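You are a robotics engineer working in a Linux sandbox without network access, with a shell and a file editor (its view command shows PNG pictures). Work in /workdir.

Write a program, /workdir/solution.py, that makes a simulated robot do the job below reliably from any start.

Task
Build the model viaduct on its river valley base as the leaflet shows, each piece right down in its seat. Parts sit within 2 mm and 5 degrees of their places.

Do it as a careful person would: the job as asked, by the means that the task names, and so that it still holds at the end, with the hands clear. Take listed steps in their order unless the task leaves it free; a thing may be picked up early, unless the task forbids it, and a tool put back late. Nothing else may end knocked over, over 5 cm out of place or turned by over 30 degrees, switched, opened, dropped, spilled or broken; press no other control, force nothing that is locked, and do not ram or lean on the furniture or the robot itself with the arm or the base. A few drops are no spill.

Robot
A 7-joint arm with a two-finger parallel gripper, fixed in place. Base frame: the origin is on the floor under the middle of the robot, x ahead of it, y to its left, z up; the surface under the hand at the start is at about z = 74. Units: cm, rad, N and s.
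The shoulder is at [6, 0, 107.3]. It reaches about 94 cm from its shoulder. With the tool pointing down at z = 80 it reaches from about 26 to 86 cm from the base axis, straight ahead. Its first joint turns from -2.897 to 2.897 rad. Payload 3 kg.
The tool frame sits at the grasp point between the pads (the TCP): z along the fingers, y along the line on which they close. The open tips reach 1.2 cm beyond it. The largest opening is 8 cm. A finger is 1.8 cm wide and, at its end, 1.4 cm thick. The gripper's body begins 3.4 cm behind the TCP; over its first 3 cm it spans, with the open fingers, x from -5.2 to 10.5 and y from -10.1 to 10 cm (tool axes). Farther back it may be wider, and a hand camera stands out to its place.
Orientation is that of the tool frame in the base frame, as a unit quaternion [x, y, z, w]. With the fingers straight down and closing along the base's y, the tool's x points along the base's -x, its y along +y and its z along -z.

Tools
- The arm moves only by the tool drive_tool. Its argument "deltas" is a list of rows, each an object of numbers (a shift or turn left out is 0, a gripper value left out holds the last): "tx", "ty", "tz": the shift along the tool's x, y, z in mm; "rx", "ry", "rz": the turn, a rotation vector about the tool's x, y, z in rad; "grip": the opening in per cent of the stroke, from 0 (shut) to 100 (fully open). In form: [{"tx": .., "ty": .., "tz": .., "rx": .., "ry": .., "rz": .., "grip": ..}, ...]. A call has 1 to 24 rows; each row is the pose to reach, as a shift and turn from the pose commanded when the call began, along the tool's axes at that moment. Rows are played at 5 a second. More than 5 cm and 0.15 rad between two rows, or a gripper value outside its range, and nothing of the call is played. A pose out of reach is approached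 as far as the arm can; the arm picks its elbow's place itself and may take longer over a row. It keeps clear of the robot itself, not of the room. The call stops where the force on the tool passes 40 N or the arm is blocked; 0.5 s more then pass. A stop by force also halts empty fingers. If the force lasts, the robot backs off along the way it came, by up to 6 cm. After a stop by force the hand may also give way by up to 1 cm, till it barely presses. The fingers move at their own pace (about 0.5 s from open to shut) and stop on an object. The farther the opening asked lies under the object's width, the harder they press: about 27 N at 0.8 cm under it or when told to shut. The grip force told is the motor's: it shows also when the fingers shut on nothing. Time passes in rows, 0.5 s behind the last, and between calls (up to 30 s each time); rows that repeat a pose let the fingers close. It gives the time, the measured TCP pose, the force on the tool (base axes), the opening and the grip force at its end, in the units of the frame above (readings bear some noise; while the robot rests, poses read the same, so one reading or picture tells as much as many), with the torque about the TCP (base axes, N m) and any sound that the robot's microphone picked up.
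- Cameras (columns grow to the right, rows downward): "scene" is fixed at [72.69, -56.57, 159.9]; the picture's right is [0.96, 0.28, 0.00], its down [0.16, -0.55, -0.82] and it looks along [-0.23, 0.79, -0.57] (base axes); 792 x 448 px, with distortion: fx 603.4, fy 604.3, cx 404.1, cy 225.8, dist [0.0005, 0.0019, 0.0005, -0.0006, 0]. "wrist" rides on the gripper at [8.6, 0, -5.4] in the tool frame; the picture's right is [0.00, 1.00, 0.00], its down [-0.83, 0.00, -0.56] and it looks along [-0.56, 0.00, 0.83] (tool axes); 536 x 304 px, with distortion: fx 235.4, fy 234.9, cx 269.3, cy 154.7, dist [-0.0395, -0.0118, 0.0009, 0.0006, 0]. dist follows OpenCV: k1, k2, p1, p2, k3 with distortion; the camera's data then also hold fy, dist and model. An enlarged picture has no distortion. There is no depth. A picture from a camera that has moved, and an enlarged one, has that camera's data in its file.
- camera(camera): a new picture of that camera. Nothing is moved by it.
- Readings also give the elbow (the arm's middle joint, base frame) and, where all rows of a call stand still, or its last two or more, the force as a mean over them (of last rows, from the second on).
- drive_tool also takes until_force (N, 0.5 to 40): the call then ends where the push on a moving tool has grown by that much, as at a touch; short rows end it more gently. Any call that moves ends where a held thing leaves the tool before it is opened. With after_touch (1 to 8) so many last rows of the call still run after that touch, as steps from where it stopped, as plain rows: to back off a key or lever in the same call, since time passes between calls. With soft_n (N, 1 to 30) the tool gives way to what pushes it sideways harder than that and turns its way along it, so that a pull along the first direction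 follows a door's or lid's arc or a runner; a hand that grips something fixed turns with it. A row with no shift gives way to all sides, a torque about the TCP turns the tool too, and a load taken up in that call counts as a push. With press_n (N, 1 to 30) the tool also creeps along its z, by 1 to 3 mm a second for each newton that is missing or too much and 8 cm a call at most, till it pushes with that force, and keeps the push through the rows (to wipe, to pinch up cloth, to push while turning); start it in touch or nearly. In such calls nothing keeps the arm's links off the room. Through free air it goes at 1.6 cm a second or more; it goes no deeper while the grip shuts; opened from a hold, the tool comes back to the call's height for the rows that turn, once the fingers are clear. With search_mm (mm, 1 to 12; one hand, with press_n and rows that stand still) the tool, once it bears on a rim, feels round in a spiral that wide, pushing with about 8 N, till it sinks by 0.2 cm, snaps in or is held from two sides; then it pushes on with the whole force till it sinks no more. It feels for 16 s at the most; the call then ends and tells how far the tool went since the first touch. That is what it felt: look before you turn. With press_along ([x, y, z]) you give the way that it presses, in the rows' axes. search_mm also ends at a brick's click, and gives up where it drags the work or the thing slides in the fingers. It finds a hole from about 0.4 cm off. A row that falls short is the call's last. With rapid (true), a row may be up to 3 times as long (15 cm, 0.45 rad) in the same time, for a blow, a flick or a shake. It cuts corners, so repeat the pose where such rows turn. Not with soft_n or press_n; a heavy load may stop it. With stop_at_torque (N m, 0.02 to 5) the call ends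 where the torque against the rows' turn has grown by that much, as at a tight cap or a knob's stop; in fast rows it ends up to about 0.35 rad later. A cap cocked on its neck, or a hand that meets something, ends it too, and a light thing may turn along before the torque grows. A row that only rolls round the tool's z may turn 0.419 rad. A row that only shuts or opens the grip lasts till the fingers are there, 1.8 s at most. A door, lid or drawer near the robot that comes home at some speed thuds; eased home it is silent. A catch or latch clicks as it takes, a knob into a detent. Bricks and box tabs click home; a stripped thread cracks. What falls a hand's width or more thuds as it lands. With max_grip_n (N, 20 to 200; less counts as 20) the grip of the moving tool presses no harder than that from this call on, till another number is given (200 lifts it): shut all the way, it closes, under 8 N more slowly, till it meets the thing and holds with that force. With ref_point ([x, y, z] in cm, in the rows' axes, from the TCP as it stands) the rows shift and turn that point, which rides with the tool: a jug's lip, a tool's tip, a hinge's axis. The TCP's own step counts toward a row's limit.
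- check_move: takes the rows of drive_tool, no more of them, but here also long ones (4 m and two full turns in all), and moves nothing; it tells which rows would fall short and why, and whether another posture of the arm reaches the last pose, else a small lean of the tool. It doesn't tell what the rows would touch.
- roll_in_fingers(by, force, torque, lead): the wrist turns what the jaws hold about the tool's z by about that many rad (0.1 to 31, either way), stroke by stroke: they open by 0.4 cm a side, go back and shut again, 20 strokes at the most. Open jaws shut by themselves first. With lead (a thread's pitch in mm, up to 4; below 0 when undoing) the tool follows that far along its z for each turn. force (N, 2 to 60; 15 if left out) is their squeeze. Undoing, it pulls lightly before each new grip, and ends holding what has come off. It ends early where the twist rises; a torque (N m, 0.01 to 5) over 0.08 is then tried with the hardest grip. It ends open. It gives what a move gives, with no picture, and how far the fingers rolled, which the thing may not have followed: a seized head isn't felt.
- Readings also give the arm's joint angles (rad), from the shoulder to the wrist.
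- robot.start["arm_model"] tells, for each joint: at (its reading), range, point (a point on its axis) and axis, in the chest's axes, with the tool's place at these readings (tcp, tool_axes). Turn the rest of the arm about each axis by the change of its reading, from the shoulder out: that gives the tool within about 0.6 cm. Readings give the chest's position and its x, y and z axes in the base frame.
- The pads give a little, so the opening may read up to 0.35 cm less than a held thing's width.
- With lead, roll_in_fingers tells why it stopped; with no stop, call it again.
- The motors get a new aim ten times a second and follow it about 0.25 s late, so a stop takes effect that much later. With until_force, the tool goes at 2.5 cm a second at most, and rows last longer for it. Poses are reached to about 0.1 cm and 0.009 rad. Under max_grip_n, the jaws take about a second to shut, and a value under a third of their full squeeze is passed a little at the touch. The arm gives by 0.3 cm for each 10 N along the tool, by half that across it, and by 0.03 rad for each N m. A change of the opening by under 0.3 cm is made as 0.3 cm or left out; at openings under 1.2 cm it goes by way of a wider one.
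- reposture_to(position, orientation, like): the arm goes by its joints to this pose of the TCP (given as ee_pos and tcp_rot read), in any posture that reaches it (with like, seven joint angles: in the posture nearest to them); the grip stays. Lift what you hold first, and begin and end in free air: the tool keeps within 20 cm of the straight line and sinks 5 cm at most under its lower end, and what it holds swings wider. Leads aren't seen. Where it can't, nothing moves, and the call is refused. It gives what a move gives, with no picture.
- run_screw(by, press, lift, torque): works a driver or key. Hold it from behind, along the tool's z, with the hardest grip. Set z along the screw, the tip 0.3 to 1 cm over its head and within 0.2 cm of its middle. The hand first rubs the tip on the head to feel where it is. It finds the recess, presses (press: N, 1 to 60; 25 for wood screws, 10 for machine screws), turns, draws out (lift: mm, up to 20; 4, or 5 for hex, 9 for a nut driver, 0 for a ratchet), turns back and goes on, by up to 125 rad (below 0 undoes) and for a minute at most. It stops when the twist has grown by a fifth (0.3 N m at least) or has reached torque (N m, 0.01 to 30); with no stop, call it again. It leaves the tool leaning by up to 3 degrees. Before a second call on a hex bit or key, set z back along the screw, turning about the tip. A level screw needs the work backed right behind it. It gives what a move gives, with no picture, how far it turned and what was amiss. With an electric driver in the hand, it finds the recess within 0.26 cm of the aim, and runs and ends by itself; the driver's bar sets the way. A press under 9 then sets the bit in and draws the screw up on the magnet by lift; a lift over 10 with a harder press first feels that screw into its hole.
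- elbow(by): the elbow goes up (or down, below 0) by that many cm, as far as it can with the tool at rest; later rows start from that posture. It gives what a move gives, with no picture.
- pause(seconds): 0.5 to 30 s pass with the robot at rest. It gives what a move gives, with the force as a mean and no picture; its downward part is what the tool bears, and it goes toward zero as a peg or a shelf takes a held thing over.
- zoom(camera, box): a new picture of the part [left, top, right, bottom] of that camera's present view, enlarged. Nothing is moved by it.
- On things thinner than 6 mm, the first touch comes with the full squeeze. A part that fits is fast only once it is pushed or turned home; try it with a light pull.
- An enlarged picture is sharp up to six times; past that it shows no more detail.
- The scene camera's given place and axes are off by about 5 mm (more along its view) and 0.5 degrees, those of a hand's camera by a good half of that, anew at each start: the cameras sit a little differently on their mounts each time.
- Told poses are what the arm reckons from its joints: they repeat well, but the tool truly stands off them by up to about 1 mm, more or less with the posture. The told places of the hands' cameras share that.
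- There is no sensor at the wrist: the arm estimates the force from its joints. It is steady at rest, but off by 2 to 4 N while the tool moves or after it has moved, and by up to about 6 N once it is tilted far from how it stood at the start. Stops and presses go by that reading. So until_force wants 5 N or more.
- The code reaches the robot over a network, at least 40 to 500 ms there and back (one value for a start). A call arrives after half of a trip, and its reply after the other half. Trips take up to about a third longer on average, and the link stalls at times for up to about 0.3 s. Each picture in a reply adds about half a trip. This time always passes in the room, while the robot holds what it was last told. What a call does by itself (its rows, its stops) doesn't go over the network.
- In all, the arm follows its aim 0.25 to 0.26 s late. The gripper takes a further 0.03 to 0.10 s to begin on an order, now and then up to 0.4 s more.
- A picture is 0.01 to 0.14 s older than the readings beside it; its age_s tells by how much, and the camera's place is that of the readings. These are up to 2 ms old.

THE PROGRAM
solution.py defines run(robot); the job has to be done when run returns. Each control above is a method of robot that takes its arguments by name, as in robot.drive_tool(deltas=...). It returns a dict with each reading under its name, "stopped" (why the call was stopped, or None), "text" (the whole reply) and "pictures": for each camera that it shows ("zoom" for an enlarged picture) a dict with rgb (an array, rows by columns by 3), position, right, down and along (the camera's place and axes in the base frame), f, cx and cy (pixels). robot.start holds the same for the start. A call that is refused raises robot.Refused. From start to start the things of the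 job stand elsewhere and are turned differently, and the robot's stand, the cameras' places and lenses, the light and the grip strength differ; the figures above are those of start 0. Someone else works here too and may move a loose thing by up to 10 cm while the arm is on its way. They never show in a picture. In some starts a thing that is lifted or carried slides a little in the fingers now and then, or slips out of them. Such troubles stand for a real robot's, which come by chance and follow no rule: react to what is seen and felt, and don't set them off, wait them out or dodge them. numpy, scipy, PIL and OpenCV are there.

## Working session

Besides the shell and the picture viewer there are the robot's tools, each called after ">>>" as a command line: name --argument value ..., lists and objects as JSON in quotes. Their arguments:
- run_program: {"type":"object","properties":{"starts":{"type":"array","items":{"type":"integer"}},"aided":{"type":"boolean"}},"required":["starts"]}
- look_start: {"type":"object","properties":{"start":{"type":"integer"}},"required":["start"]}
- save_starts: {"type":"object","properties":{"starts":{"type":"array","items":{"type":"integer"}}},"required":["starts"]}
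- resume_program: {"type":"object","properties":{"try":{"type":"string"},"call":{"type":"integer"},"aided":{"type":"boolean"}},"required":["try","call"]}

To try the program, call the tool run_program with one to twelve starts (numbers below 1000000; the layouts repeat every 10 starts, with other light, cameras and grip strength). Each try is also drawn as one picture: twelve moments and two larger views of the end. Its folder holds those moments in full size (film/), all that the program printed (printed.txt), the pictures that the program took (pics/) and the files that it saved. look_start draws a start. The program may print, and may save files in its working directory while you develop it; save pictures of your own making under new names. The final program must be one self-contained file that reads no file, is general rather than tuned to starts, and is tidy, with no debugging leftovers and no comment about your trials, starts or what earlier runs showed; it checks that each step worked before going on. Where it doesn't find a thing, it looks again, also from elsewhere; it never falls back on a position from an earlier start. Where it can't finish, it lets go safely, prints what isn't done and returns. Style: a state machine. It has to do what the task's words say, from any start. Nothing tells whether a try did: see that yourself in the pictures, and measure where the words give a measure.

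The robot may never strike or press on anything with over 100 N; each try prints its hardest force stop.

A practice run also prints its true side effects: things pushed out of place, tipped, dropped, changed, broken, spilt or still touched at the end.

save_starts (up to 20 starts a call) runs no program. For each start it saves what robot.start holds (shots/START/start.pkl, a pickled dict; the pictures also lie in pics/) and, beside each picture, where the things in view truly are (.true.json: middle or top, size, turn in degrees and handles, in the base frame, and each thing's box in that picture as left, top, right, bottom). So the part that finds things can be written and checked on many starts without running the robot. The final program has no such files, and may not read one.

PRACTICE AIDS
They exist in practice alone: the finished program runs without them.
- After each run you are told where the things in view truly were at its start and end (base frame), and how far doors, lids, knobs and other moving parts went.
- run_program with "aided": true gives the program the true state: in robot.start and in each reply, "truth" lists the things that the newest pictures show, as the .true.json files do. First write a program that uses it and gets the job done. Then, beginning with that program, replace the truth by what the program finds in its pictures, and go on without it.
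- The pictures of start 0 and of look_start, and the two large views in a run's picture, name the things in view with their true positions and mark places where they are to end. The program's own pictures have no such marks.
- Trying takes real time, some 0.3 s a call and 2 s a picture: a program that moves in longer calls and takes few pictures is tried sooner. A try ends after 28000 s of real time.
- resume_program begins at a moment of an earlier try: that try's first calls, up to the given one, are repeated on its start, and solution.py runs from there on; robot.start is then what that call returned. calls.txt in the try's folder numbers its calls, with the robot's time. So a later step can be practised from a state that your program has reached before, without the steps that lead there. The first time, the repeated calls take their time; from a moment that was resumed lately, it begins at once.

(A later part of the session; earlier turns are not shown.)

```bash
cd /workdir; cat dev/sight.py dev/kit.py
```

```text
# ---------------------------------------------------------------- edge matching

class Edges:
    """The visible, contrasting edges of some bodies in one view, cut into short pieces."""

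    def __init__(self, rendering, bodies, piece=14.0):
        view = self.view = rendering.view
        ends = np.vstack([apply(body.pose, body.shape.points)[body.shape.edges[:, :2]] for body in bodies])
        faces = np.vstack([body.shape.edges[:, 2:] + rendering.first[body] for body in bodies])
        owner = np.repeat(np.arange(len(bodies)), [len(body.shape.edges) for body in bodies])
        local = view.local(ends)
        span = np.diff(view.pixels(local), axis=1)[:, 0]
        length = np.linalg.norm(span, axis=1)
        counts = np.where((local[..., 2].min(axis=1) > 1) & (length > 7), np.ceil(length / piece), 0)
        counts = counts.clip(0, 150).astype(int)
        edge = np.repeat(np.arange(len(counts)), counts)
        rank = np.arange(len(edge)) - np.repeat(np.cumsum(counts) - counts, counts)
        trim = (1.5 / length[edge])[:, None]
        along = trim + (1 - 2 * trim) * (rank[:, None] + np.linspace(0.07, 0.93, 7)) / counts[edge, None]
        points = ends[edge, :1] + along[..., None] * (ends[edge, 1:] - ends[edge, :1])
        local = view.local(points)
        pixels = view.pixels(local)
        normal = span[edge, ::-1] * (-1, 1) / length[edge, None]

        near, far = (np.array([rendering.at(pixels + side * gap * normal[:, None]) for side in (-1, 1)])
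                     for gap in (1.4, 3.0))
        owned = ((near == faces[edge, :1]) | (near == faces[edge, 1:])).any(axis=0)
        hidden = (np.einsum("spkj,pkj->spk", rendering.planes[near], local) > 1 + 0.06 / local[..., 2]).any(axis=0)
        looks = rendering.features
        step = (looks[near[1]] + looks[far[1]] - looks[near[0]] - looks[far[0]]) / 2
        expected = np.sort(step, axis=1)[:, 3]
        clean = np.linalg.norm(looks[near] - looks[far], axis=-1).max(axis=0) < 0.22
        alike = np.linalg.norm(step - expected[:, None], axis=-1) < 0.25
        good = owned & ~hidden & alike & view.inside(pixels, 5)
        keep = (good.sum(axis=1) >= 5) & (np.linalg.norm(expected, axis=1) > 0.27)

        self.share = good[keep] / good[keep].sum(axis=1, keepdims=True)
        self.samples, self.normal, self.expected = pixels[keep], normal[keep], expected[keep]
        self.owner = owner[edge[keep]]
        self.trust = np.where((good & clean).sum(axis=1) >= 5, 1.0, 0.25)[keep]
        self.points = np.einsum("pk,pkj->pj", self.share, points[keep])
        middle = view.local(self.points)
        slope = np.column_stack([self.normal, -(self.normal * middle[:, :2]).sum(axis=1) / middle[:, 2]])
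        self.gradient = (slope * view.f / middle[:, 2:]) @ view.pose[:3, :3].T

    def jacobian(self, frame):
        """Pixels across each piece for a small twist about `frame`, in that frame's axes."""
        lever = np.cross(self.points - frame[:3, 3], self.gradient)
        return np.hstack([self.gradient @ frame[:3, :3], lever @ frame[:3, :3]])

    def read(self, reach):
        """For each piece and offset across it: the exact place of a colour step there, and its score."""
        if not len(self.points):
            return np.zeros((2, 0, 2 * reach + 1))
        offsets = np.arange(-reach - 4, reach + 5)
        grid = self.samples[:, :, None] + offsets[:, None] * self.normal[:, None, None]
        values = sample(self.view.rgb, grid.reshape(len(grid), -1, 2)).reshape(*grid.shape[:3], 3)
        looks = features(np.einsum("pk,pkoc->poc", self.share, values))
        score = step_score((looks[:, 6:-2] + looks[:, 7:-1] - looks[:, 1:-7] - looks[:, 2:-6]) / 2,
                           self.expected[:, None])
        light = np.einsum("pk,pkoc->poc", self.share, 255 * (values / 255) ** GAMMA)
        change = gaussian_filter1d(light, 0.8, axis=1, order=1)
        direction = light[:, 6:-2] - light[:, 2:-6]
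        direction /= np.linalg.norm(direction, axis=2, keepdims=True) + 1e-6
        left, mid, right = ((change[:, k:k + 2 * reach + 1] * direction).sum(axis=2) for k in (3, 4, 5))
        peak = (mid >= left) & (mid > right) & (mid > 0.2)
        fraction = np.where(peak, 0.5 * (left - right) / np.minimum(left - 2 * mid + right, -1e-6), 0)
        return np.array([offsets[4:-4] + fraction, peak * score * self.trust[:, None]])


def step_score(seen, expected):
    """From 0 to 1: how well a colour step agrees with the expected one in size and hue."""
    size = np.sqrt((expected ** 2).sum(axis=-1))
    step = (seen * expected).sum(axis=-1) / size
    agreement = step / (np.sqrt((seen ** 2).sum(axis=-1)) + 0.03)
    return (step / (0.7 * np.minimum(size, 0.8))).clip(0, 1) * agreement.clip(0, 1) ** 2


def nearest_steps(steps, predicted, width):
    shifts, scores = steps
    weights = scores / (1 + ((shifts - predicted[:, None]) / width) ** 2) ** 2
    best = np.arange(len(predicted)), weights.argmax(axis=1)
    return shifts[best], weights[best]


def solve(steps, jacobian, sigma, so_far, start, width):
    """Robust least squares: the change of the unknowns that lays the pieces on the steps."""
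    change = start
    for tolerance in np.geomspace(width, 1.2, 5):
        shifts, weights = nearest_steps(steps, jacobian @ change, tolerance)
        weighted = jacobian.T * weights / tolerance ** 2
        change = np.linalg.solve(weighted @ jacobian + np.diag(sigma ** -2), weighted @ shifts - so_far / sigma ** 2)
    return change


def sweep(steps, jacobian, sigma, spread):
    """Tries a grid over the three least known unknowns; gives the best and the grid's pitch in pixels."""
    axes = [axis for axis in np.argsort(-spread)[:3] if spread[axis] > 1.5]
    if not axes:
        return np.zeros(6), 1.5
    counts = np.ceil(spread[axes] / 1.5).clip(1, 10).astype(int)
    pitch = max(1.5, (spread[axes] / counts).max())
    grid = np.zeros((np.prod(2 * counts + 1), 6))
    ticks = [np.linspace(-2.5, 2.5, 2 * count + 1) * sigma[axis] for axis, count in zip(axes, counts)]
    grid[:, axes] = np.stack(np.meshgrid(*ticks), axis=-1).reshape(-1, len(axes))
    lag = np.arange(-int(1.5 * pitch), int(1.5 * pitch) + 1)
    scores = grey_dilation(steps[1], structure=-0.35 * (lag[None] / pitch) ** 2, mode="constant").clip(0)
    rows = np.arange(0, len(scores), len(scores) // 500 + 1)
    columns = (grid @ jacobian[rows].T + scores.shape[1] / 2).astype(int).clip(0, scores.shape[1] - 1)
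    total = scores[rows, columns].sum(axis=1) - 0.3 * ((grid / sigma) ** 2).sum(axis=1)
    return grid[total.argmax()], pitch


def locate(views, group, scene, frame, sigma):
    """Moves a group of bodies as one till its edges meet those in the views.

    `sigma` tells how far it may be off, as a twist about `frame`. The result, from 0 to 1, is the
    share of the expected edges that were found, lowered if those that fix one direction are missing."""
    sigma, total = np.maximum(sigma, 1e-4), np.zeros(6)
    scene = [body for body in scene if body not in group] + list(group)
    for stage in range(3):
        edges = [Edges(Rendering(view, scene), group) for view in views]
        jacobian = np.vstack([found.jacobian(frame) for found in edges])
        if len(jacobian) < 8:
            return 0.0
        spread = 2.5 * sigma * np.percentile(np.abs(jacobian), 97, axis=0)
        reach = int(np.clip(np.linalg.norm(spread) + 4, 6, 70)) if stage == 0 else (8, 4)[stage - 1]
        steps = np.concatenate([found.read(reach) for found in edges], axis=1)
        start, width = sweep(steps, jacobian, sigma, spread) if stage == 0 else (np.zeros(6), 3.0 / stage)
        change = solve(steps, jacobian, sigma, total, start, width)
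        total += change
        motion = frame @ twist_pose(change) @ inverse(frame)
        frame = motion @ frame
        for body in group:
            body.pose = motion @ body.pose
    weights = nearest_steps(steps, jacobian @ change, 1.6)[1]
    trust = np.concatenate([found.trust for found in edges])
    found, expected = (jacobian.T * share @ jacobian + np.diag(2 / sigma ** 2) for share in (weights, trust))
    return float(min(weights.sum() / trust.sum(), eigh(found, expected, eigvals_only=True)[0] + 0.25))


def calibrate(views, bodies, known):
    """Fits flat-lying bodies, the table's height and the hand camera's seat on its mount all together.

    `known` is the mount's correction so far. Gives the further correction and the table's rise."""
    first = 3 * len(bodies)
    sigma = np.r_[[0.5, 0.5, 0.03] * len(bodies), 0.2, [0.25] * 3, [0.005] * 3,
                  ([0.03] * 3 + [0.0008] * 3) * len(views)]
    total = np.zeros(len(sigma))
    total[first + 1:first + 7] = pose_twist(known)
    correction = np.eye(4)
    for reach, width in ((12, 6.0), (7, 3.0), (4, 2.0)):
        blocks, steps = [], []
        for index, view in enumerate(views):
            edges = Edges(Rendering(view, bodies), bodies)
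            rows = np.zeros((len(edges.points), len(sigma)))
            for number, body in enumerate(bodies):
                own = edges.owner == number
                rows[own, 3 * number:3 * number + 3] = edges.jacobian(body.pose)[own][:, [0, 1, 5]]
            rows[:, first] = edges.gradient[:, 2]
            for column in (first + 1, first + 7 + 6 * index):
                rows[:, column:column + 6] = -edges.jacobian(view.pose)
            blocks.append(rows)
            steps.append(edges.read(reach))
        change = solve(np.concatenate(steps, axis=1), np.vstack(blocks), sigma, total, np.zeros(len(sigma)), width)
        total += change
        for body, (x, y, yaw) in zip(bodies, change[:first].reshape(-1, 3)):
            body.pose = body.pose @ flat_pose(x, y, change[first], yaw)
        shared, *own = change[first + 1:].reshape(-1, 6)
        correction = correction @ twist_pose(shared)
        for view, twist in zip(views, own):
            view.pose = view.pose @ twist_pose(shared + twist)
    return correction, total[first]


# ---------------------------------------------------------------- searching

SECTORS = 16
SEEN = 0.45


@lru_cache(maxsize=None)
def template(kind, rest, backdrop, sector):
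    """Pairs of points on either side of a lying thing's edges, seen from one sector, and the steps between them."""
    body = Body(kind.shape, kind.rests[rest])
    azimuth, elevation = (sector % SECTORS) * 2 * np.pi / SECTORS, (sector // SECTORS + 0.5) * np.pi / 12
    along = -np.array([np.cos(azimuth) * np.cos(elevation), np.sin(azimuth) * np.cos(elevation), np.sin(elevation)])
    right = unit(np.cross(along, UP))
    distance, scale = 30 + 2 * kind.shape.radius, 4 / kind.grain
    size = int(2.6 * kind.shape.radius * scale) + 20
    camera = pose(body.middle - distance * along, np.column_stack([right, np.cross(along, right), along]))
    view = View(np.zeros((size, size, 3)), distance * scale, (size / 2, size / 2), camera)
    rendering = Rendering(view, [body], backdrop)
    image = cv2.GaussianBlur(rendering.features[rendering.labels].astype(np.float32), (0, 0), 1.4)
    slopes = np.stack([cv2.Sobel(image, cv2.CV_32F, 1, 0), cv2.Sobel(image, cv2.CV_32F, 0, 1)], axis=-2)
    strength = np.linalg.norm(slopes, axis=(2, 3)) * (rendering.labels > 0)
    pixels = []
    while len(pixels) < 48 and strength.max() > 0.5:
        pixels.append(np.unravel_index(strength.argmax(), strength.shape)[::-1])
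        cv2.circle(strength, tuple(map(int, pixels[-1])), max(4, size // 22), 0, -1)
    pixels = np.array(pixels, int).reshape(-1, 2)
    normal = np.linalg.svd(slopes[pixels[:, 1], pixels[:, 0]])[0][..., 0]
    inner, outer = (sample(image, (pixels + side * 4 * normal)[None])[0] for side in (-1, 1))
    rays = view.rays(pixels.astype(float))
    depth = 1 / np.einsum("ij,ij->i", rays, rendering.planes[rendering.at(pixels)])
    points = apply(camera, rays * depth.clip(30, 30 + 4 * kind.shape.radius)[:, None])
    across = normal @ camera[:3, :2].T * kind.grain
    clear = np.linalg.norm(outer - inner, axis=1) > 0.27
    return (points - across)[clear], (points + across)[clear], (outer - inner)[clear]


def scan(views, kind, rest, backdrop, spots, yaws):
    """Rates each pairing of a yaw and a spot by how much of the thing's outline the views show there."""
    total, weight = np.zeros((2, len(yaws), len(spots)))
    for view in views:
        shown = np.flatnonzero(view.inside(view.project(spots), -20) & (view.local(spots)[:, 2] > 5))
        if not len(shown):
            continue
        sight = view.pose[:3, 3] - spots[shown] - UP * kind.rests[rest][2, 3]
        distance = np.linalg.norm(sight, axis=1)
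        blur = 0.35 * kind.grain * view.f / np.median(distance)
        image = cv2.GaussianBlur(features(view.rgb).astype(np.float32), (0, 0), max(blur, 0.5))
        band = (np.arcsin(sight[:, 2] / distance) / (np.pi / 12)).astype(int).clip(0, 5)
        origins = view.local(spots[shown]).astype(np.float32)
        for row, yaw in enumerate(yaws):
            azimuth = np.round((np.arctan2(sight[:, 1], sight[:, 0]) - yaw) * SECTORS / 2 / np.pi).astype(int)
            sectors = band * SECTORS + azimuth % SECTORS
            axes = (turn(UP * yaw).T @ view.pose[:3, :3]).astype(np.float32)
            for sector in np.unique(sectors):
                *sides, expected = template(kind, rest, backdrop, int(sector))
                if len(expected) < 6:
                    continue
                members = np.flatnonzero(sectors == sector)[:30000]
                inner, outer = (view.pixels(origins[members, None] + side.astype(np.float32) @ axes) for side in sides)
                seen = view.inside(inner, 2)
                scores = step_score(sample(image, outer) - sample(image, inner), expected) * seen
                total[row, shown[members]] += scores.mean(axis=1)
                weight[row, shown[members]] += seen.mean(axis=1)
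    return total / np.maximum(weight + 0.3, 1.0)


def spots_in(frame, length, width, pitch):
    """A grid over a rectangle about a frame's origin."""
    x, y = (np.linspace(-size / 2, size / 2, int(size / pitch) + 1) for size in (length, width))
    return apply(frame, np.stack(np.meshgrid(x, y, 0.0), axis=-1).reshape(-1, 3))


def search(views, kind, scene, spots, backdrop, count=1, yaws=None, rests=(0,), least=SEEN):
    """Finds up to `count` things of a kind that lie at some of the spots and clear of the known ones."""
    if not len(spots):
        return []
    pitch = 1.2 * kind.grain / kind.shape.radius
    if yaws is None:
        full = np.pi if kind.reversible else 2 * np.pi
        yaws = np.linspace(0, full, int(full / pitch) + 1, endpoint=False)
    guesses = []
    for rest in rests:
        scores = scan(views, kind, rest, backdrop, spots, yaws)
        for _ in range(3 * count + 4):
            row, column = np.unravel_index(scores.argmax(), scores.shape)
            guesses.append((scores[row, column], flat_pose(*spots[column], yaws[row]), rest))
            similar = np.cos(np.asarray(yaws) - yaws[row]) > np.cos(4 * pitch)
            scores[np.ix_(similar, np.linalg.norm(spots - spots[column], axis=1) < 4 * kind.grain)] = 0
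    fitted = []
    for score, frame, rest in sorted(guesses, key=lambda guess: -guess[0])[:3 * count + 6]:
        part = Part(kind, frame @ kind.rests[rest])
        if score > 0.12 and not part.overlaps(scene):
            sigma = np.array([0.6 * kind.grain, 0.6 * kind.grain, 0.04, 0, 0, 0.7 * pitch])
            fitted.append((score, locate(views, [part], scene, frame, sigma), frame, part))
    found = []
    for _, quality, frame, part in sorted(fitted, key=lambda entry: -entry[0] - entry[1]):
        if len(found) < count and quality > 0.6 * least and not part.overlaps(scene + found):
            if locate(views, [part], scene + found, frame, np.array([0.1, 0.1, 0.02, 0, 0, 0.01])) > least:
                found.append(part)
    return found


# ---------------------------------------------------------------- the kit

SIDES = (-1, 1)
RIVER, BANK, SPRINGING, DECK = 1.42, 3.62, 9.1, 15.7
AXIS, SPAN = 2.0, 10.8
TRAY, HOLDER = 0.6, 0.65


def base_solids():
    solids = [(block(0, 0, 43.95, 14.85, 0, 1.36), "soil"), (block(0, 0, 17.04, 14.85, 1.36, 1.44), "water"),
              (peg(-17.5, -4.98, 2.16, 1.18, 3.63, 0.67, 0.15), "pale")]
    for side in SIDES:
        bank = [(side * x, z) for x, z in ((8.52, 1.36), (8.52, 1.44), (13.5, 3.63), (21.9, 3.63), (21.9, 1.36))]
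        solids += [(extrude(bank, 1, -7.4, 7.4), "grass"),
                   (peg(side * SPAN / 2, AXIS, 1.35, 2.96, 1.44, 0.78, 0.15), "pale"),
                   (peg(side * 17.5, AXIS, 1.35, 2.96, 3.63, 0.78, 0.15), "pale")]
    return solids


def footing_solids():
    cutwaters = [(0, side * 4.3, z) for side in SIDES for z in (0, 1.6)]
    return [(np.vstack([block(0, 0, 3.2, 5.6, 0, 2.2), cutwaters]), "granite"),
            (peg(0, 0, 1.35, 2.96, 2.2, 0.78, 0.15), "pale")]


def pier_solids():
    ribs = [(peg(side * 0.65, 0, 0.57, 2.36, 5.49, 0.6, 0.14), "pale") for side in SIDES]
    return [(block(0, 0, 2.5, 5.0, 0, 5.14), "stone"), (block(0, 0, 2.79, 5.28, 5.14, 5.49), "pale")] + ribs


def abutment_solids():
    """The ledge that carries an arch points along -x."""
    solids = [(block(-0.63, 0, 4.65, 5.0, 0, 5.49), "stone"), (block(0, 0, 3.39, 5.0, 5.49, 11.12), "stone"),
              (block(0, 0, 3.39, 5.79, 11.12, 12.09), "pale"), (peg(0, 0, 1.1, 1.18, 12.09, 0.6, 0.14), "pale"),
              (peg(-2.33, 0, 0.57, 2.36, 5.49, 0.6, 0.14), "pale")]
    for side in SIDES:
        solids += [(block(0.05, side * 2.43, 3.3, 0.75, 12.09, 14.33), "stone"),
                   (block(0.05, side * 2.43, 3.39, 0.83, 14.33, 14.59), "pale")]
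    return solids


def arch_solids():
    curve = [(4.17 * np.cos(angle), 0.8 + 4.17 * np.sin(angle)) for angle in np.linspace(0, np.pi, 11)]
    solids = [(extrude([a, b, (b[0], 5.65), (a[0], 5.65)], 1, -2.5, 2.5), "stone") for a, b in zip(curve, curve[1:])]
    for side in SIDES:
        solids += [(block(side * 4.765, 0, 1.19, 5.0, 0, 5.65), "stone"),
                   (block(0, side * 2.3, 9.7, 0.58, 6.5, 6.62), "slot")]
    return solids + [(block(0, 0, 10.72, 5.79, 5.65, 6.61), "pale")]


def track_solids():
    rails = [(block(0, side * 0.875, 39, 0.13, 1.24, 1.31), "rail") for side in SIDES]
    return [(block(0, 0, 39, 3.39, 0, 0.8), "ballast")] + rails


def parapet_solids():
    """The origin is at the foot of the wall, above the tongue."""
    return [(peg(0, 0, 9.6, 0.55, 0, 0.6, 0.13) * (1, 1, -1), "pale"), (block(0, 0, 10.6, 0.59, 0, 2.02), "brick"),
            (block(0, 0, 10.6, 0.61, 2.02, 2.21), "pale")]


def hut_solids():
    """The door and the window face -y."""
    return [(block(0, 0, 3.6, 2.4, 0, 2.51), "timber"),
            (extrude([(-1.3, 2.51), (1.3, 2.51), (0, 3.31)], 0, -1.9, 1.9), "slate"),
            (block(-0.8, -1.2, 1.0, 0.04, 0.01, 2.2), "door"), (block(0.8, -1.2, 1.0, 0.04, 1.1, 2.01), "glass")]


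def tray_solids(length, width, holders=()):
    return [(block(0, 0, length, width, 0, TRAY), "wood")] + [
        (block(x, y, 11.2, 1.58, TRAY, TRAY + HOLDER), "wood") for x, y in holders]


class Grip:
    """A way to hold a part: the tool's pose in the part's frame, and the width between the pads."""

    def __init__(self, width, camera_yaw, tips, lean, shift, cost):
        rise = 1.2 * np.cos(lean) + 0.9 * abs(np.sin(lean))
        self.width, self.cost = width, cost
        self.tool = pose((0, 0, tips + rise), tool_axes(camera_yaw, lean))
        self.tool[:2, 3] = shift * np.cos(camera_yaw), shift * np.sin(camera_yaw)


def tool_axes(camera_yaw, lean=0.0):
    """Fingers down, the camera towards a yaw; a positive lean lowers the camera."""
    return turn(UP * camera_yaw) @ np.diag([1.0, -1.0, -1.0]) @ turn((0, -lean, 0))


def grips(width, camera_yaws, tips, leans, shifts=(0,), cost=0.0):
    """Grips from above, with the finger tips reaching down to a height on the part. Angles in degrees."""
    return [Grip(width, np.radians(yaw), tips, np.radians(lean), shift, cost + abs(lean) / 12 + abs(shift) / 1.5)
            for yaw in camera_yaws for lean in leans for shift in shifts]


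class Kind:
    """A kind of thing. `grain` is the size of the details by which it is searched for, `entry` the
    depth to which it goes into its seat, `reversible` whether it looks the same turned end for end."""

    def __init__(self, name, solids, grain, reversible=True, entry=0.0, holds=()):
        self.name, self.shape, self.grain, self.reversible = name, Shape(solids), grain, reversible
        self.entry, self.grips = entry, holds
        self.rests = [np.eye(4)]
        self.skin = self.shape.skin(0.8)
        self.foot = self.shape.hull[self.shape.hull[:, 2] < 0.05]
        self.ends = [np.eye(4), flat_pose(0, 0, 0, np.pi)] if reversible else [np.eye(4)]


class Part(Body):
    def __init__(self, kind, place):
        super().__init__(kind.shape, place)
        self.kind = kind

    def overlaps(self, bodies):
        skin = apply(self.pose, self.kind.skin)
        others = [body for body in bodies if body is not self]
        return any(np.mean(body.distance(skin, 0.1) < -0.2) > 0.02 or
                   (body.kind is self.kind and np.linalg.norm(body.middle - self.middle) < 2.5)
                   for body in others if body.kind not in TRAYS)


BASE = Kind("base", base_solids(), 1.3, reversible=False)
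FOOTING = Kind("pier footing", footing_solids(), 0.45, entry=0.8, holds=grips(3.2, (90, 270), 0.4, (0, 12, -12)))
PIER = Kind("pier", pier_solids(), 0.4, entry=0.8, holds=grips(2.5, (90, 270), 2.7, (0, 12, -12)))
ABUTMENT = Kind("abutment", abutment_solids(), 0.5, reversible=False, entry=0.8,
                holds=grips(5.8, (180,), 10.7, (0, 8, 16, -8, -16)) + grips(5.8, (0,), 10.7, (0, 16, -16), cost=1)
                + grips(3.4, (90, 270), 10.5, (0, 12, -12), cost=2))
ARCH = Kind("arch", arch_solids(), 0.45, entry=0.6,
            holds=grips(5.8, (0, 180), 5.1, (0, 10, 20, 25, 30, 35, 40, -10, -20), (0, 1.5, 3, 4.2)))
TRACK = Kind("track", track_solids(), 0.7, entry=0.6, holds=grips(3.4, (0, 180), 0.2, (0,)))
PARAPET = Kind("parapet", parapet_solids(), 0.3, entry=0.6, holds=grips(0.6, (0, 180), 1.5, (0, 8, 14, -8, -14)))
HUT = Kind("hut", hut_solids(), 0.35, reversible=False, entry=0.7, holds=grips(3.8, (270,), 1.0, (15, 20, 25, 30)))

HOLDERS = [(x, y) for x in (-14, 0, 14) for y in (1.2, 4.82)]
TRAYS = {
    Kind("masonry tray", tray_solids(19, 31), 1.2): (FOOTING, PIER, ABUTMENT, HUT),
    Kind("arch tray", tray_solids(17, 31), 1.2): (ARCH,),
    Kind("track tray", tray_solids(44, 13, HOLDERS), 1.2, reversible=False): (TRACK, PARAPET),
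}

# The leaflet's steps 2 to 8: each piece and its seat in the frame of the base.
LEAFLET = (
    [(FOOTING, flat_pose(side * SPAN / 2, AXIS, RIVER)) for side in SIDES]
    + [(PIER, flat_pose(side * SPAN / 2, AXIS, BANK)) for side in SIDES]
    + [(ABUTMENT, flat_pose(17.9, AXIS, BANK)), (ABUTMENT, flat_pose(-17.9, AXIS, BANK, np.pi))]
    + [(ARCH, flat_pose(bay * SPAN, AXIS, SPRINGING)) for bay in (-1, 1, 0)]
    + [(TRACK, flat_pose(0, AXIS, DECK))]
    + [(PARAPET, flat_pose(bay * SPAN, AXIS + side * 2.3, DECK)) for side in (1, -1) for bay in (-1, 1, 0)]
    + [(HUT, flat_pose(-17.5, -4.98, BANK))]
)
```

```bash
cd /workdir; cat dev/arm.py dev/bench.py
```

```text
# ---------------------------------------------------------------- the robot

FINGER = Shape([(block(0, 0.72, 1.85, 1.44, -0.95, 1.2), "rubber"),
                (loft((0, 1.0, 2.0, 1.1, -0.9), (0, 1.95, 2.1, 1.4, -3.4)), "metal")])
PALM = Shape([
    (block(0, 0, 4.2, 20.2, -10.5, -3.4), "metal"), (block(-4.1, 0, 2.2, 3.0, -8.2, -4.1), "rubber"),
    (apply(pose((8.6, 0, -5.4), turn((0, -0.6, 0))), block(0, 0, 2.4, 2.4, -2.5, 0)), "rubber"),
    (loft((5.0, 0, 6.0, 1.0, -9.6), (8.5, 0, 1.5, 1.0, -6.5)), "rubber"),
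    (extrude([(4.8 * np.cos(a), 4.8 * np.sin(a)) for a in np.arange(8) * np.pi / 4], 2, -27, -10.5), "metal"),
])
FINGER_SKIN, PALM_SKIN = FINGER.skin(0.35), PALM.skin(0.9)
STROKE = 8.0


def finger_poses(gap):
    return [flat_pose(0, gap / 2, 0), flat_pose(0, -gap / 2, 0, np.pi)]


def finger_skin(gap):
    return np.vstack([apply(place, FINGER_SKIN) for place in finger_poses(gap)])


def raised(place, height):
    return pose(UP * height) @ place


class Arm:
    """Straight moves of the tool, and what the arm can reach. `tool` is the measured pose, `aim` the commanded."""

    WRIST_RANGE = np.radians((-190, 102))

    def __init__(self, robot):
        self.robot = robot
        model = robot.start["arm_model"]
        points, tcp, axis = np.array(model["point"]), np.array(model["tcp"]), np.array(model["axis"][6])
        self.shoulder = points[0] + robot.start["chest position"]
        self.length = np.linalg.norm(points[3] - points[0]) + np.linalg.norm(points[4] - points[3])
        self.hand_length = (tcp - points[4]) @ axis
        self.wrist_offset = np.linalg.norm(np.cross(tcp - points[4], axis))
        self.note(robot.start)
        self.aim = self.tool

    def note(self, reply):
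        self.tool = pose(reply["ee_pos"], Rotation.from_quat(reply["tcp_rot"]).as_matrix())
        self.gap, self.squeeze = reply["finger_gap"], reply["gripper_force"]
        self.force, self.stopped = np.array(reply["contact_force"]), reply["stopped"]

    def posture(self, tool):
        """The reach that is left at a tool pose, and about how far the last joint is turned there."""
        x, y, z = apply(inverse(tool), self.shoulder) + UP * self.hand_length
        spare = self.length - np.hypot(np.hypot(x, y) - self.wrist_offset, z)
        return spare, (-np.arctan2(y, x) + 1.25 * np.pi) % (2 * np.pi) - 1.25 * np.pi

    def forearm_room(self, tool, points):
        """How far points are from the wrist and the forearm, taken to run straight to the shoulder."""
        inward = unit(apply(inverse(tool), self.shoulder) * (1, 1, 0))
        wrist = apply(tool, inward * self.wrist_offset - UP * self.hand_length)
        along = unit(self.shoulder - wrist)
        nearest = wrist + np.outer(((points - wrist) @ along).clip(0), along)
        return np.linalg.norm(points - nearest, axis=1).min() - 7.0

    def strain(self, tool):
        """A cost for working at a tool pose and just over it; infinite where the arm cannot."""
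        spare, wrist = self.posture(tool)
        spare = min(spare, self.posture(raised(tool, 5))[0])
        if spare < 0.7 or tool[2, 2] > -0.55 or not self.WRIST_RANGE[0] < wrist < self.WRIST_RANGE[1]:
            return np.inf
        return max(0.0, 2.5 - spare) * 1.5 + 0.25 * wrist ** 2 + 4 * max(0.0, 0.7 + tool[2, 2])

    def within_reach(self, tool, spare=0.7):
        """The pose itself or, if that is too far out, one drawn towards the shoulder."""
        tool = tool.copy()
        for _ in range(4):
            tool[:2, 3] += unit((self.shoulder - tool[:3, 3])[:2]) * max(0.0, spare - self.posture(tool)[0])
        return tool

    def path(self, start, goal, step):
        """Poses from start to goal, eased at both ends, that turn the way the last joint allows."""
        bearings = [np.arctan2(*(end[:2, 3] - self.shoulder[:2])[::-1]) for end in (start, goal)]
        swing = (bearings[1] - bearings[0] + np.pi) % (2 * np.pi) - np.pi
        swing -= self.posture(goal)[1] - self.posture(start)[1]
        rest = turn_vector(start[:3, :3].T @ turn(-UP * swing) @ goal[:3, :3])
        direct = turn_vector(start[:3, :3].T @ goal[:3, :3])
        if np.linalg.norm(direct) < 1.0:
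            swing, rest = 0.0, direct
        shift = goal[:3, 3] - start[:3, 3]
        count = int(1.3 * max(np.linalg.norm(shift) / step, (abs(swing) + np.linalg.norm(rest)) / 0.13)) + 1
        shares = np.arange(1, count + 1) / count
        shares -= 0.3 * np.sin(2 * np.pi * shares) / (2 * np.pi)
        return [pose(start[:3, 3] + share * shift, turn(UP * swing * share) @ start[:3, :3] @ turn(rest * share))
                for share in shares]

    def follow(self, poses, opening=None, **options):
        """Drives through poses. False if the move was cut short."""
        for first in range(0, len(poses), 24):
            rows = []
            for place in poses[first:first + 24]:
                twist = pose_twist(inverse(self.aim) @ place) * (10, 10, 10, 1, 1, 1)
                rows.append(dict(zip(("tx", "ty", "tz", "rx", "ry", "rz"), twist.tolist())))
                if opening is not None:
                    rows[-1]["grip"] = float(np.clip(100 * opening / STROKE, 0, 100))
            self.note(self.robot.drive_tool(deltas=rows, **options))
            if self.stopped or offset(self.tool, place) > 1.0:
                self.aim = self.tool
                return False
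            # Single landings scatter, so only a part of each miss is taken to be the arm's bias.
            self.aim = place @ twist_pose(0.4 * pose_twist(inverse(place) @ self.tool))
        return True

    def move(self, goal, step=3.0, opening=None, **options):
        return self.follow(self.path(self.aim, goal, step), opening, **options)

    def slide(self, shift, step=3.0, **options):
        """Moves without touching the orientation, which the arm keeps better than it finds it."""
        return self.move(pose(shift) @ self.aim, step, **options)

    def set_opening(self, opening):
        self.follow([self.aim] * 2, opening)

    def holds(self, width):
        return width - 0.4 < self.gap < width + 0.3 and self.squeeze > 5


def camera_pose(picture):
    axes = np.column_stack([picture["right"], picture["down"], picture["along"]])
    return pose(picture["position"], Rotation.from_matrix(axes).as_matrix())


class Cameras:
    """Takes undistorted, enlarged pictures, with the cameras' poses corrected as far as they are known."""

    def __init__(self, robot, arm):
        self.robot, self.arm = robot, arm
        self.frames = {name: View(picture["rgb"], picture["f"], (picture["cx"], picture["cy"]), camera_pose(picture))
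                       for name, picture in robot.start["pictures"].items()}
        self.mount = inverse(arm.tool) @ self.frames["wrist"].pose
        self.correction = {"wrist": np.eye(4), "scene": np.eye(4)}

    def look(self, camera, points=None, largest=3.0):
        """The camera's whole view, or that part of it which holds some points."""
        frame = self.frames[camera]
        if camera == "wrist":
            frame.pose = self.arm.tool @ self.mount
        size = np.array([frame.width, frame.height], float)
        middle, half = size / 2, size / 2
        if points is not None:
            pixels = frame.project(points).clip(0, size)
            low, high = pixels.min(axis=0), pixels.max(axis=0)
            half = size / 2 * np.clip(((high - low + 24) / size).max(), 1 / largest, 1)
            middle = np.clip((low + high) / 2, half, size - half)
        picture = self.robot.zoom(camera=camera, box=np.r_[middle - half, middle + half].tolist())["pictures"]["zoom"]
        told = camera_pose(picture)
        view = View(picture["rgb"], picture["f"], (picture["cx"] - 0.5, picture["cy"] - 0.5),
                    told @ self.correction[camera])
        if camera == "wrist":
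            self.arm.tool = told @ inverse(self.mount)
        view.screens = [Body(FINGER, self.arm.tool @ place) for place in finger_poses(self.arm.gap)]
        if camera == "scene":
            view.screens.append(Body(PALM, self.arm.tool))
        return view

    def aimed(self, target, camera_yaw, lean, height):
        """The tool pose, at a height over a point, from which the hand camera looks at that point."""
        tool = pose(rotation=tool_axes(camera_yaw, lean))
        camera = tool @ self.mount
        tool[:3, 3] = target - camera[:3, 3] + camera[:3, 2] * (height + camera[2, 3]) / camera[2, 2]
        return self.arm.within_reach(tool, 2.0)


# ---------------------------------------------------------------- the bench, and planning

TABLE = 74.0


class Transfer:
    """One piece's way to its seat (`step` is its place in the leaflet) or to a stopover on a tray."""

    def __init__(self, part, grip, openings, step=None, goal=None):
        self.part, self.grip, self.step, self.goal = part, grip, step, goal
        self.taking, self.leaving = openings
        self.held = inverse(grip.tool)
        self.attempts = 0


class Bench:
    """What is known of the things on the table, and how the hand can get at them."""

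    def __init__(self, arm):
        self.arm, self.level = arm, TABLE
        self.base, self.trays, self.loose, self.built = None, [], [], {}

    @property
    def model(self):
        return [self.base, *self.built.values()] if self.base else []

    @property
    def things(self):
        return self.model + self.trays + self.loose

    def others(self, part):
        return [thing for thing in self.things if thing is not part]

    def seat(self, step):
        return self.base.pose @ LEAFLET[step][1]

    def lay_flat(self, base_pose):
        """Puts the base, with all that is built on it, level on the table."""
        self.base.pose = flat_pose(*base_pose[:2, 3], self.level, yaw_of(base_pose))
        for step, part in self.built.items():
            part.pose = self.seat(step)

    def missing(self, kind):
        wanted = sum(piece is kind and step not in self.built for step, (piece, _) in enumerate(LEAFLET))
        return wanted - sum(part.kind is kind for part in self.loose)

    def room(self, points, scene):
        return min([points[:, 2].min() - self.level] + [body.distance(points, 1.5).min() for body in scene])

    def headroom(self, points, scene, margin):
        """How far points have to rise to be over everything that stands near or under them."""
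        rise = self.level + margin - points[:, 2].min()
        for body in scene:
            corners = body.corners
            sides = ConvexHull(corners[:, :2]).equations
            over = (points[:, :2] @ sides[:, :2].T + sides[:, 2]).max(axis=1) < margin
            if over.any():
                rise = max(rise, corners[:, 2].max() + margin - points[over, 2].min())
        return rise

    def opening(self, part, grip, scene):
        """How wide the fingers can open round a part where it is; None if the hand or arm has no room there."""
        tool = part.pose @ grip.tool
        palm = apply(tool, PALM_SKIN)
        if self.room(palm, scene) < 0.6 or part.distance(palm).min() < 0.25:
            return None
        if self.arm.forearm_room(tool, np.vstack([body.corners for body in scene])) < 1.0:
            return None
        for play in (1.8, 1.2, 0.7):
            gap = min(grip.width + play, STROKE)
            if self.room(apply(tool, finger_skin(gap)), scene) > 0.12:
                return gap
        return None

    def ways_to_take(self, part, scene):
        """Yields (cost, grip, opening), the easiest first."""
        rated = [(grip.cost + self.arm.strain(part.pose @ grip.tool), grip) for grip in part.kind.grips]
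        for cost, grip in sorted(rated, key=lambda entry: entry[0]):
            opening = self.opening(part, grip, scene) if cost < np.inf else None
            if opening:
                yield cost, grip, opening

    def to_seat(self, parts, step):
        """The easiest way to carry one of some parts straight to a seat."""
        kind, rated = LEAFLET[step][0], []
        for part, end, grip in product(parts, kind.ends, kind.grips):
            cost = self.arm.strain(part.pose @ grip.tool) + self.arm.strain(self.seat(step) @ end @ grip.tool)
            rated.append((cost + grip.cost, part, end, grip))
        for cost, part, end, grip in sorted(rated, key=lambda entry: entry[0]):
            if cost == np.inf:
                break
            scene = self.others(part)
            taking = self.opening(part, grip, scene)
            leaving = taking and self.opening(Part(kind, self.seat(step) @ end), grip, scene)
            if leaving:
                return Transfer(part, grip, (taking, leaving), step, LEAFLET[step][1] @ end)
        return None

    def free_places(self, part, rest):
        """Poses on the trays at which a part would lie clear of everything else."""
        kind, scene = part.kind, self.others(part)
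        for tray in self.trays:
            length, width = tray.shape.high[:2] * 2
            for yaw in np.arange(12) * np.pi / 6:
                lying = flat_pose(0, 0, TRAY, yaw) @ kind.rests[rest]
                span = np.abs(apply(lying, kind.shape.hull)[:, :2]).max(axis=0) * 2 + 1
                if span[0] > length or span[1] > width:
                    continue
                for spot in spots_in(np.eye(4), length - span[0], width - span[1], 2.5):
                    place = tray.pose @ pose(spot) @ lying
                    skin = apply(place, kind.skin)
                    skin = skin[skin[:, 2] < self.level + TRAY + 1.5] + UP * 0.3
                    if tray.distance(skin).min() > 0.15 and all(
                            body.distance(skin, 1.5).min() >= 1.5 for body in scene if body is not tray):
                        yield place

    def to_stopover(self, part, rest=0):
        """The easiest way to set a part down on a tray, where it can be taken again with an upright hand."""
        scene = self.others(part)
        ways = list(islice(self.ways_to_take(part, scene), 6))
        places = list(self.free_places(part, rest)) if ways else []
        rated = [(cost + self.arm.strain(place @ grip.tool), place, grip, taking)
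                 for place, (cost, grip, taking) in product(places, ways)]
        for cost, place, grip, taking in sorted(rated, key=lambda entry: entry[0]):
            if cost == np.inf:
                break
            stand_in = Part(part.kind, place)
            leaving = self.opening(stand_in, grip, scene)
            if leaving and any(cost < 4 for cost, _, _ in islice(self.ways_to_take(stand_in, scene), 1)):
                return Transfer(part, grip, (taking, leaving), goal=place)
        return None

    def shut_in(self, step):
        """The loose parts that can be taken now, but no longer once a step is done."""
        piece = Part(LEAFLET[step][0], self.seat(step))
        return [part for part in self.loose if part.kind is not piece.kind
                and not any(self.ways_to_take(part, self.others(part) + [piece]))
                and any(self.ways_to_take(part, self.others(part)))]
```

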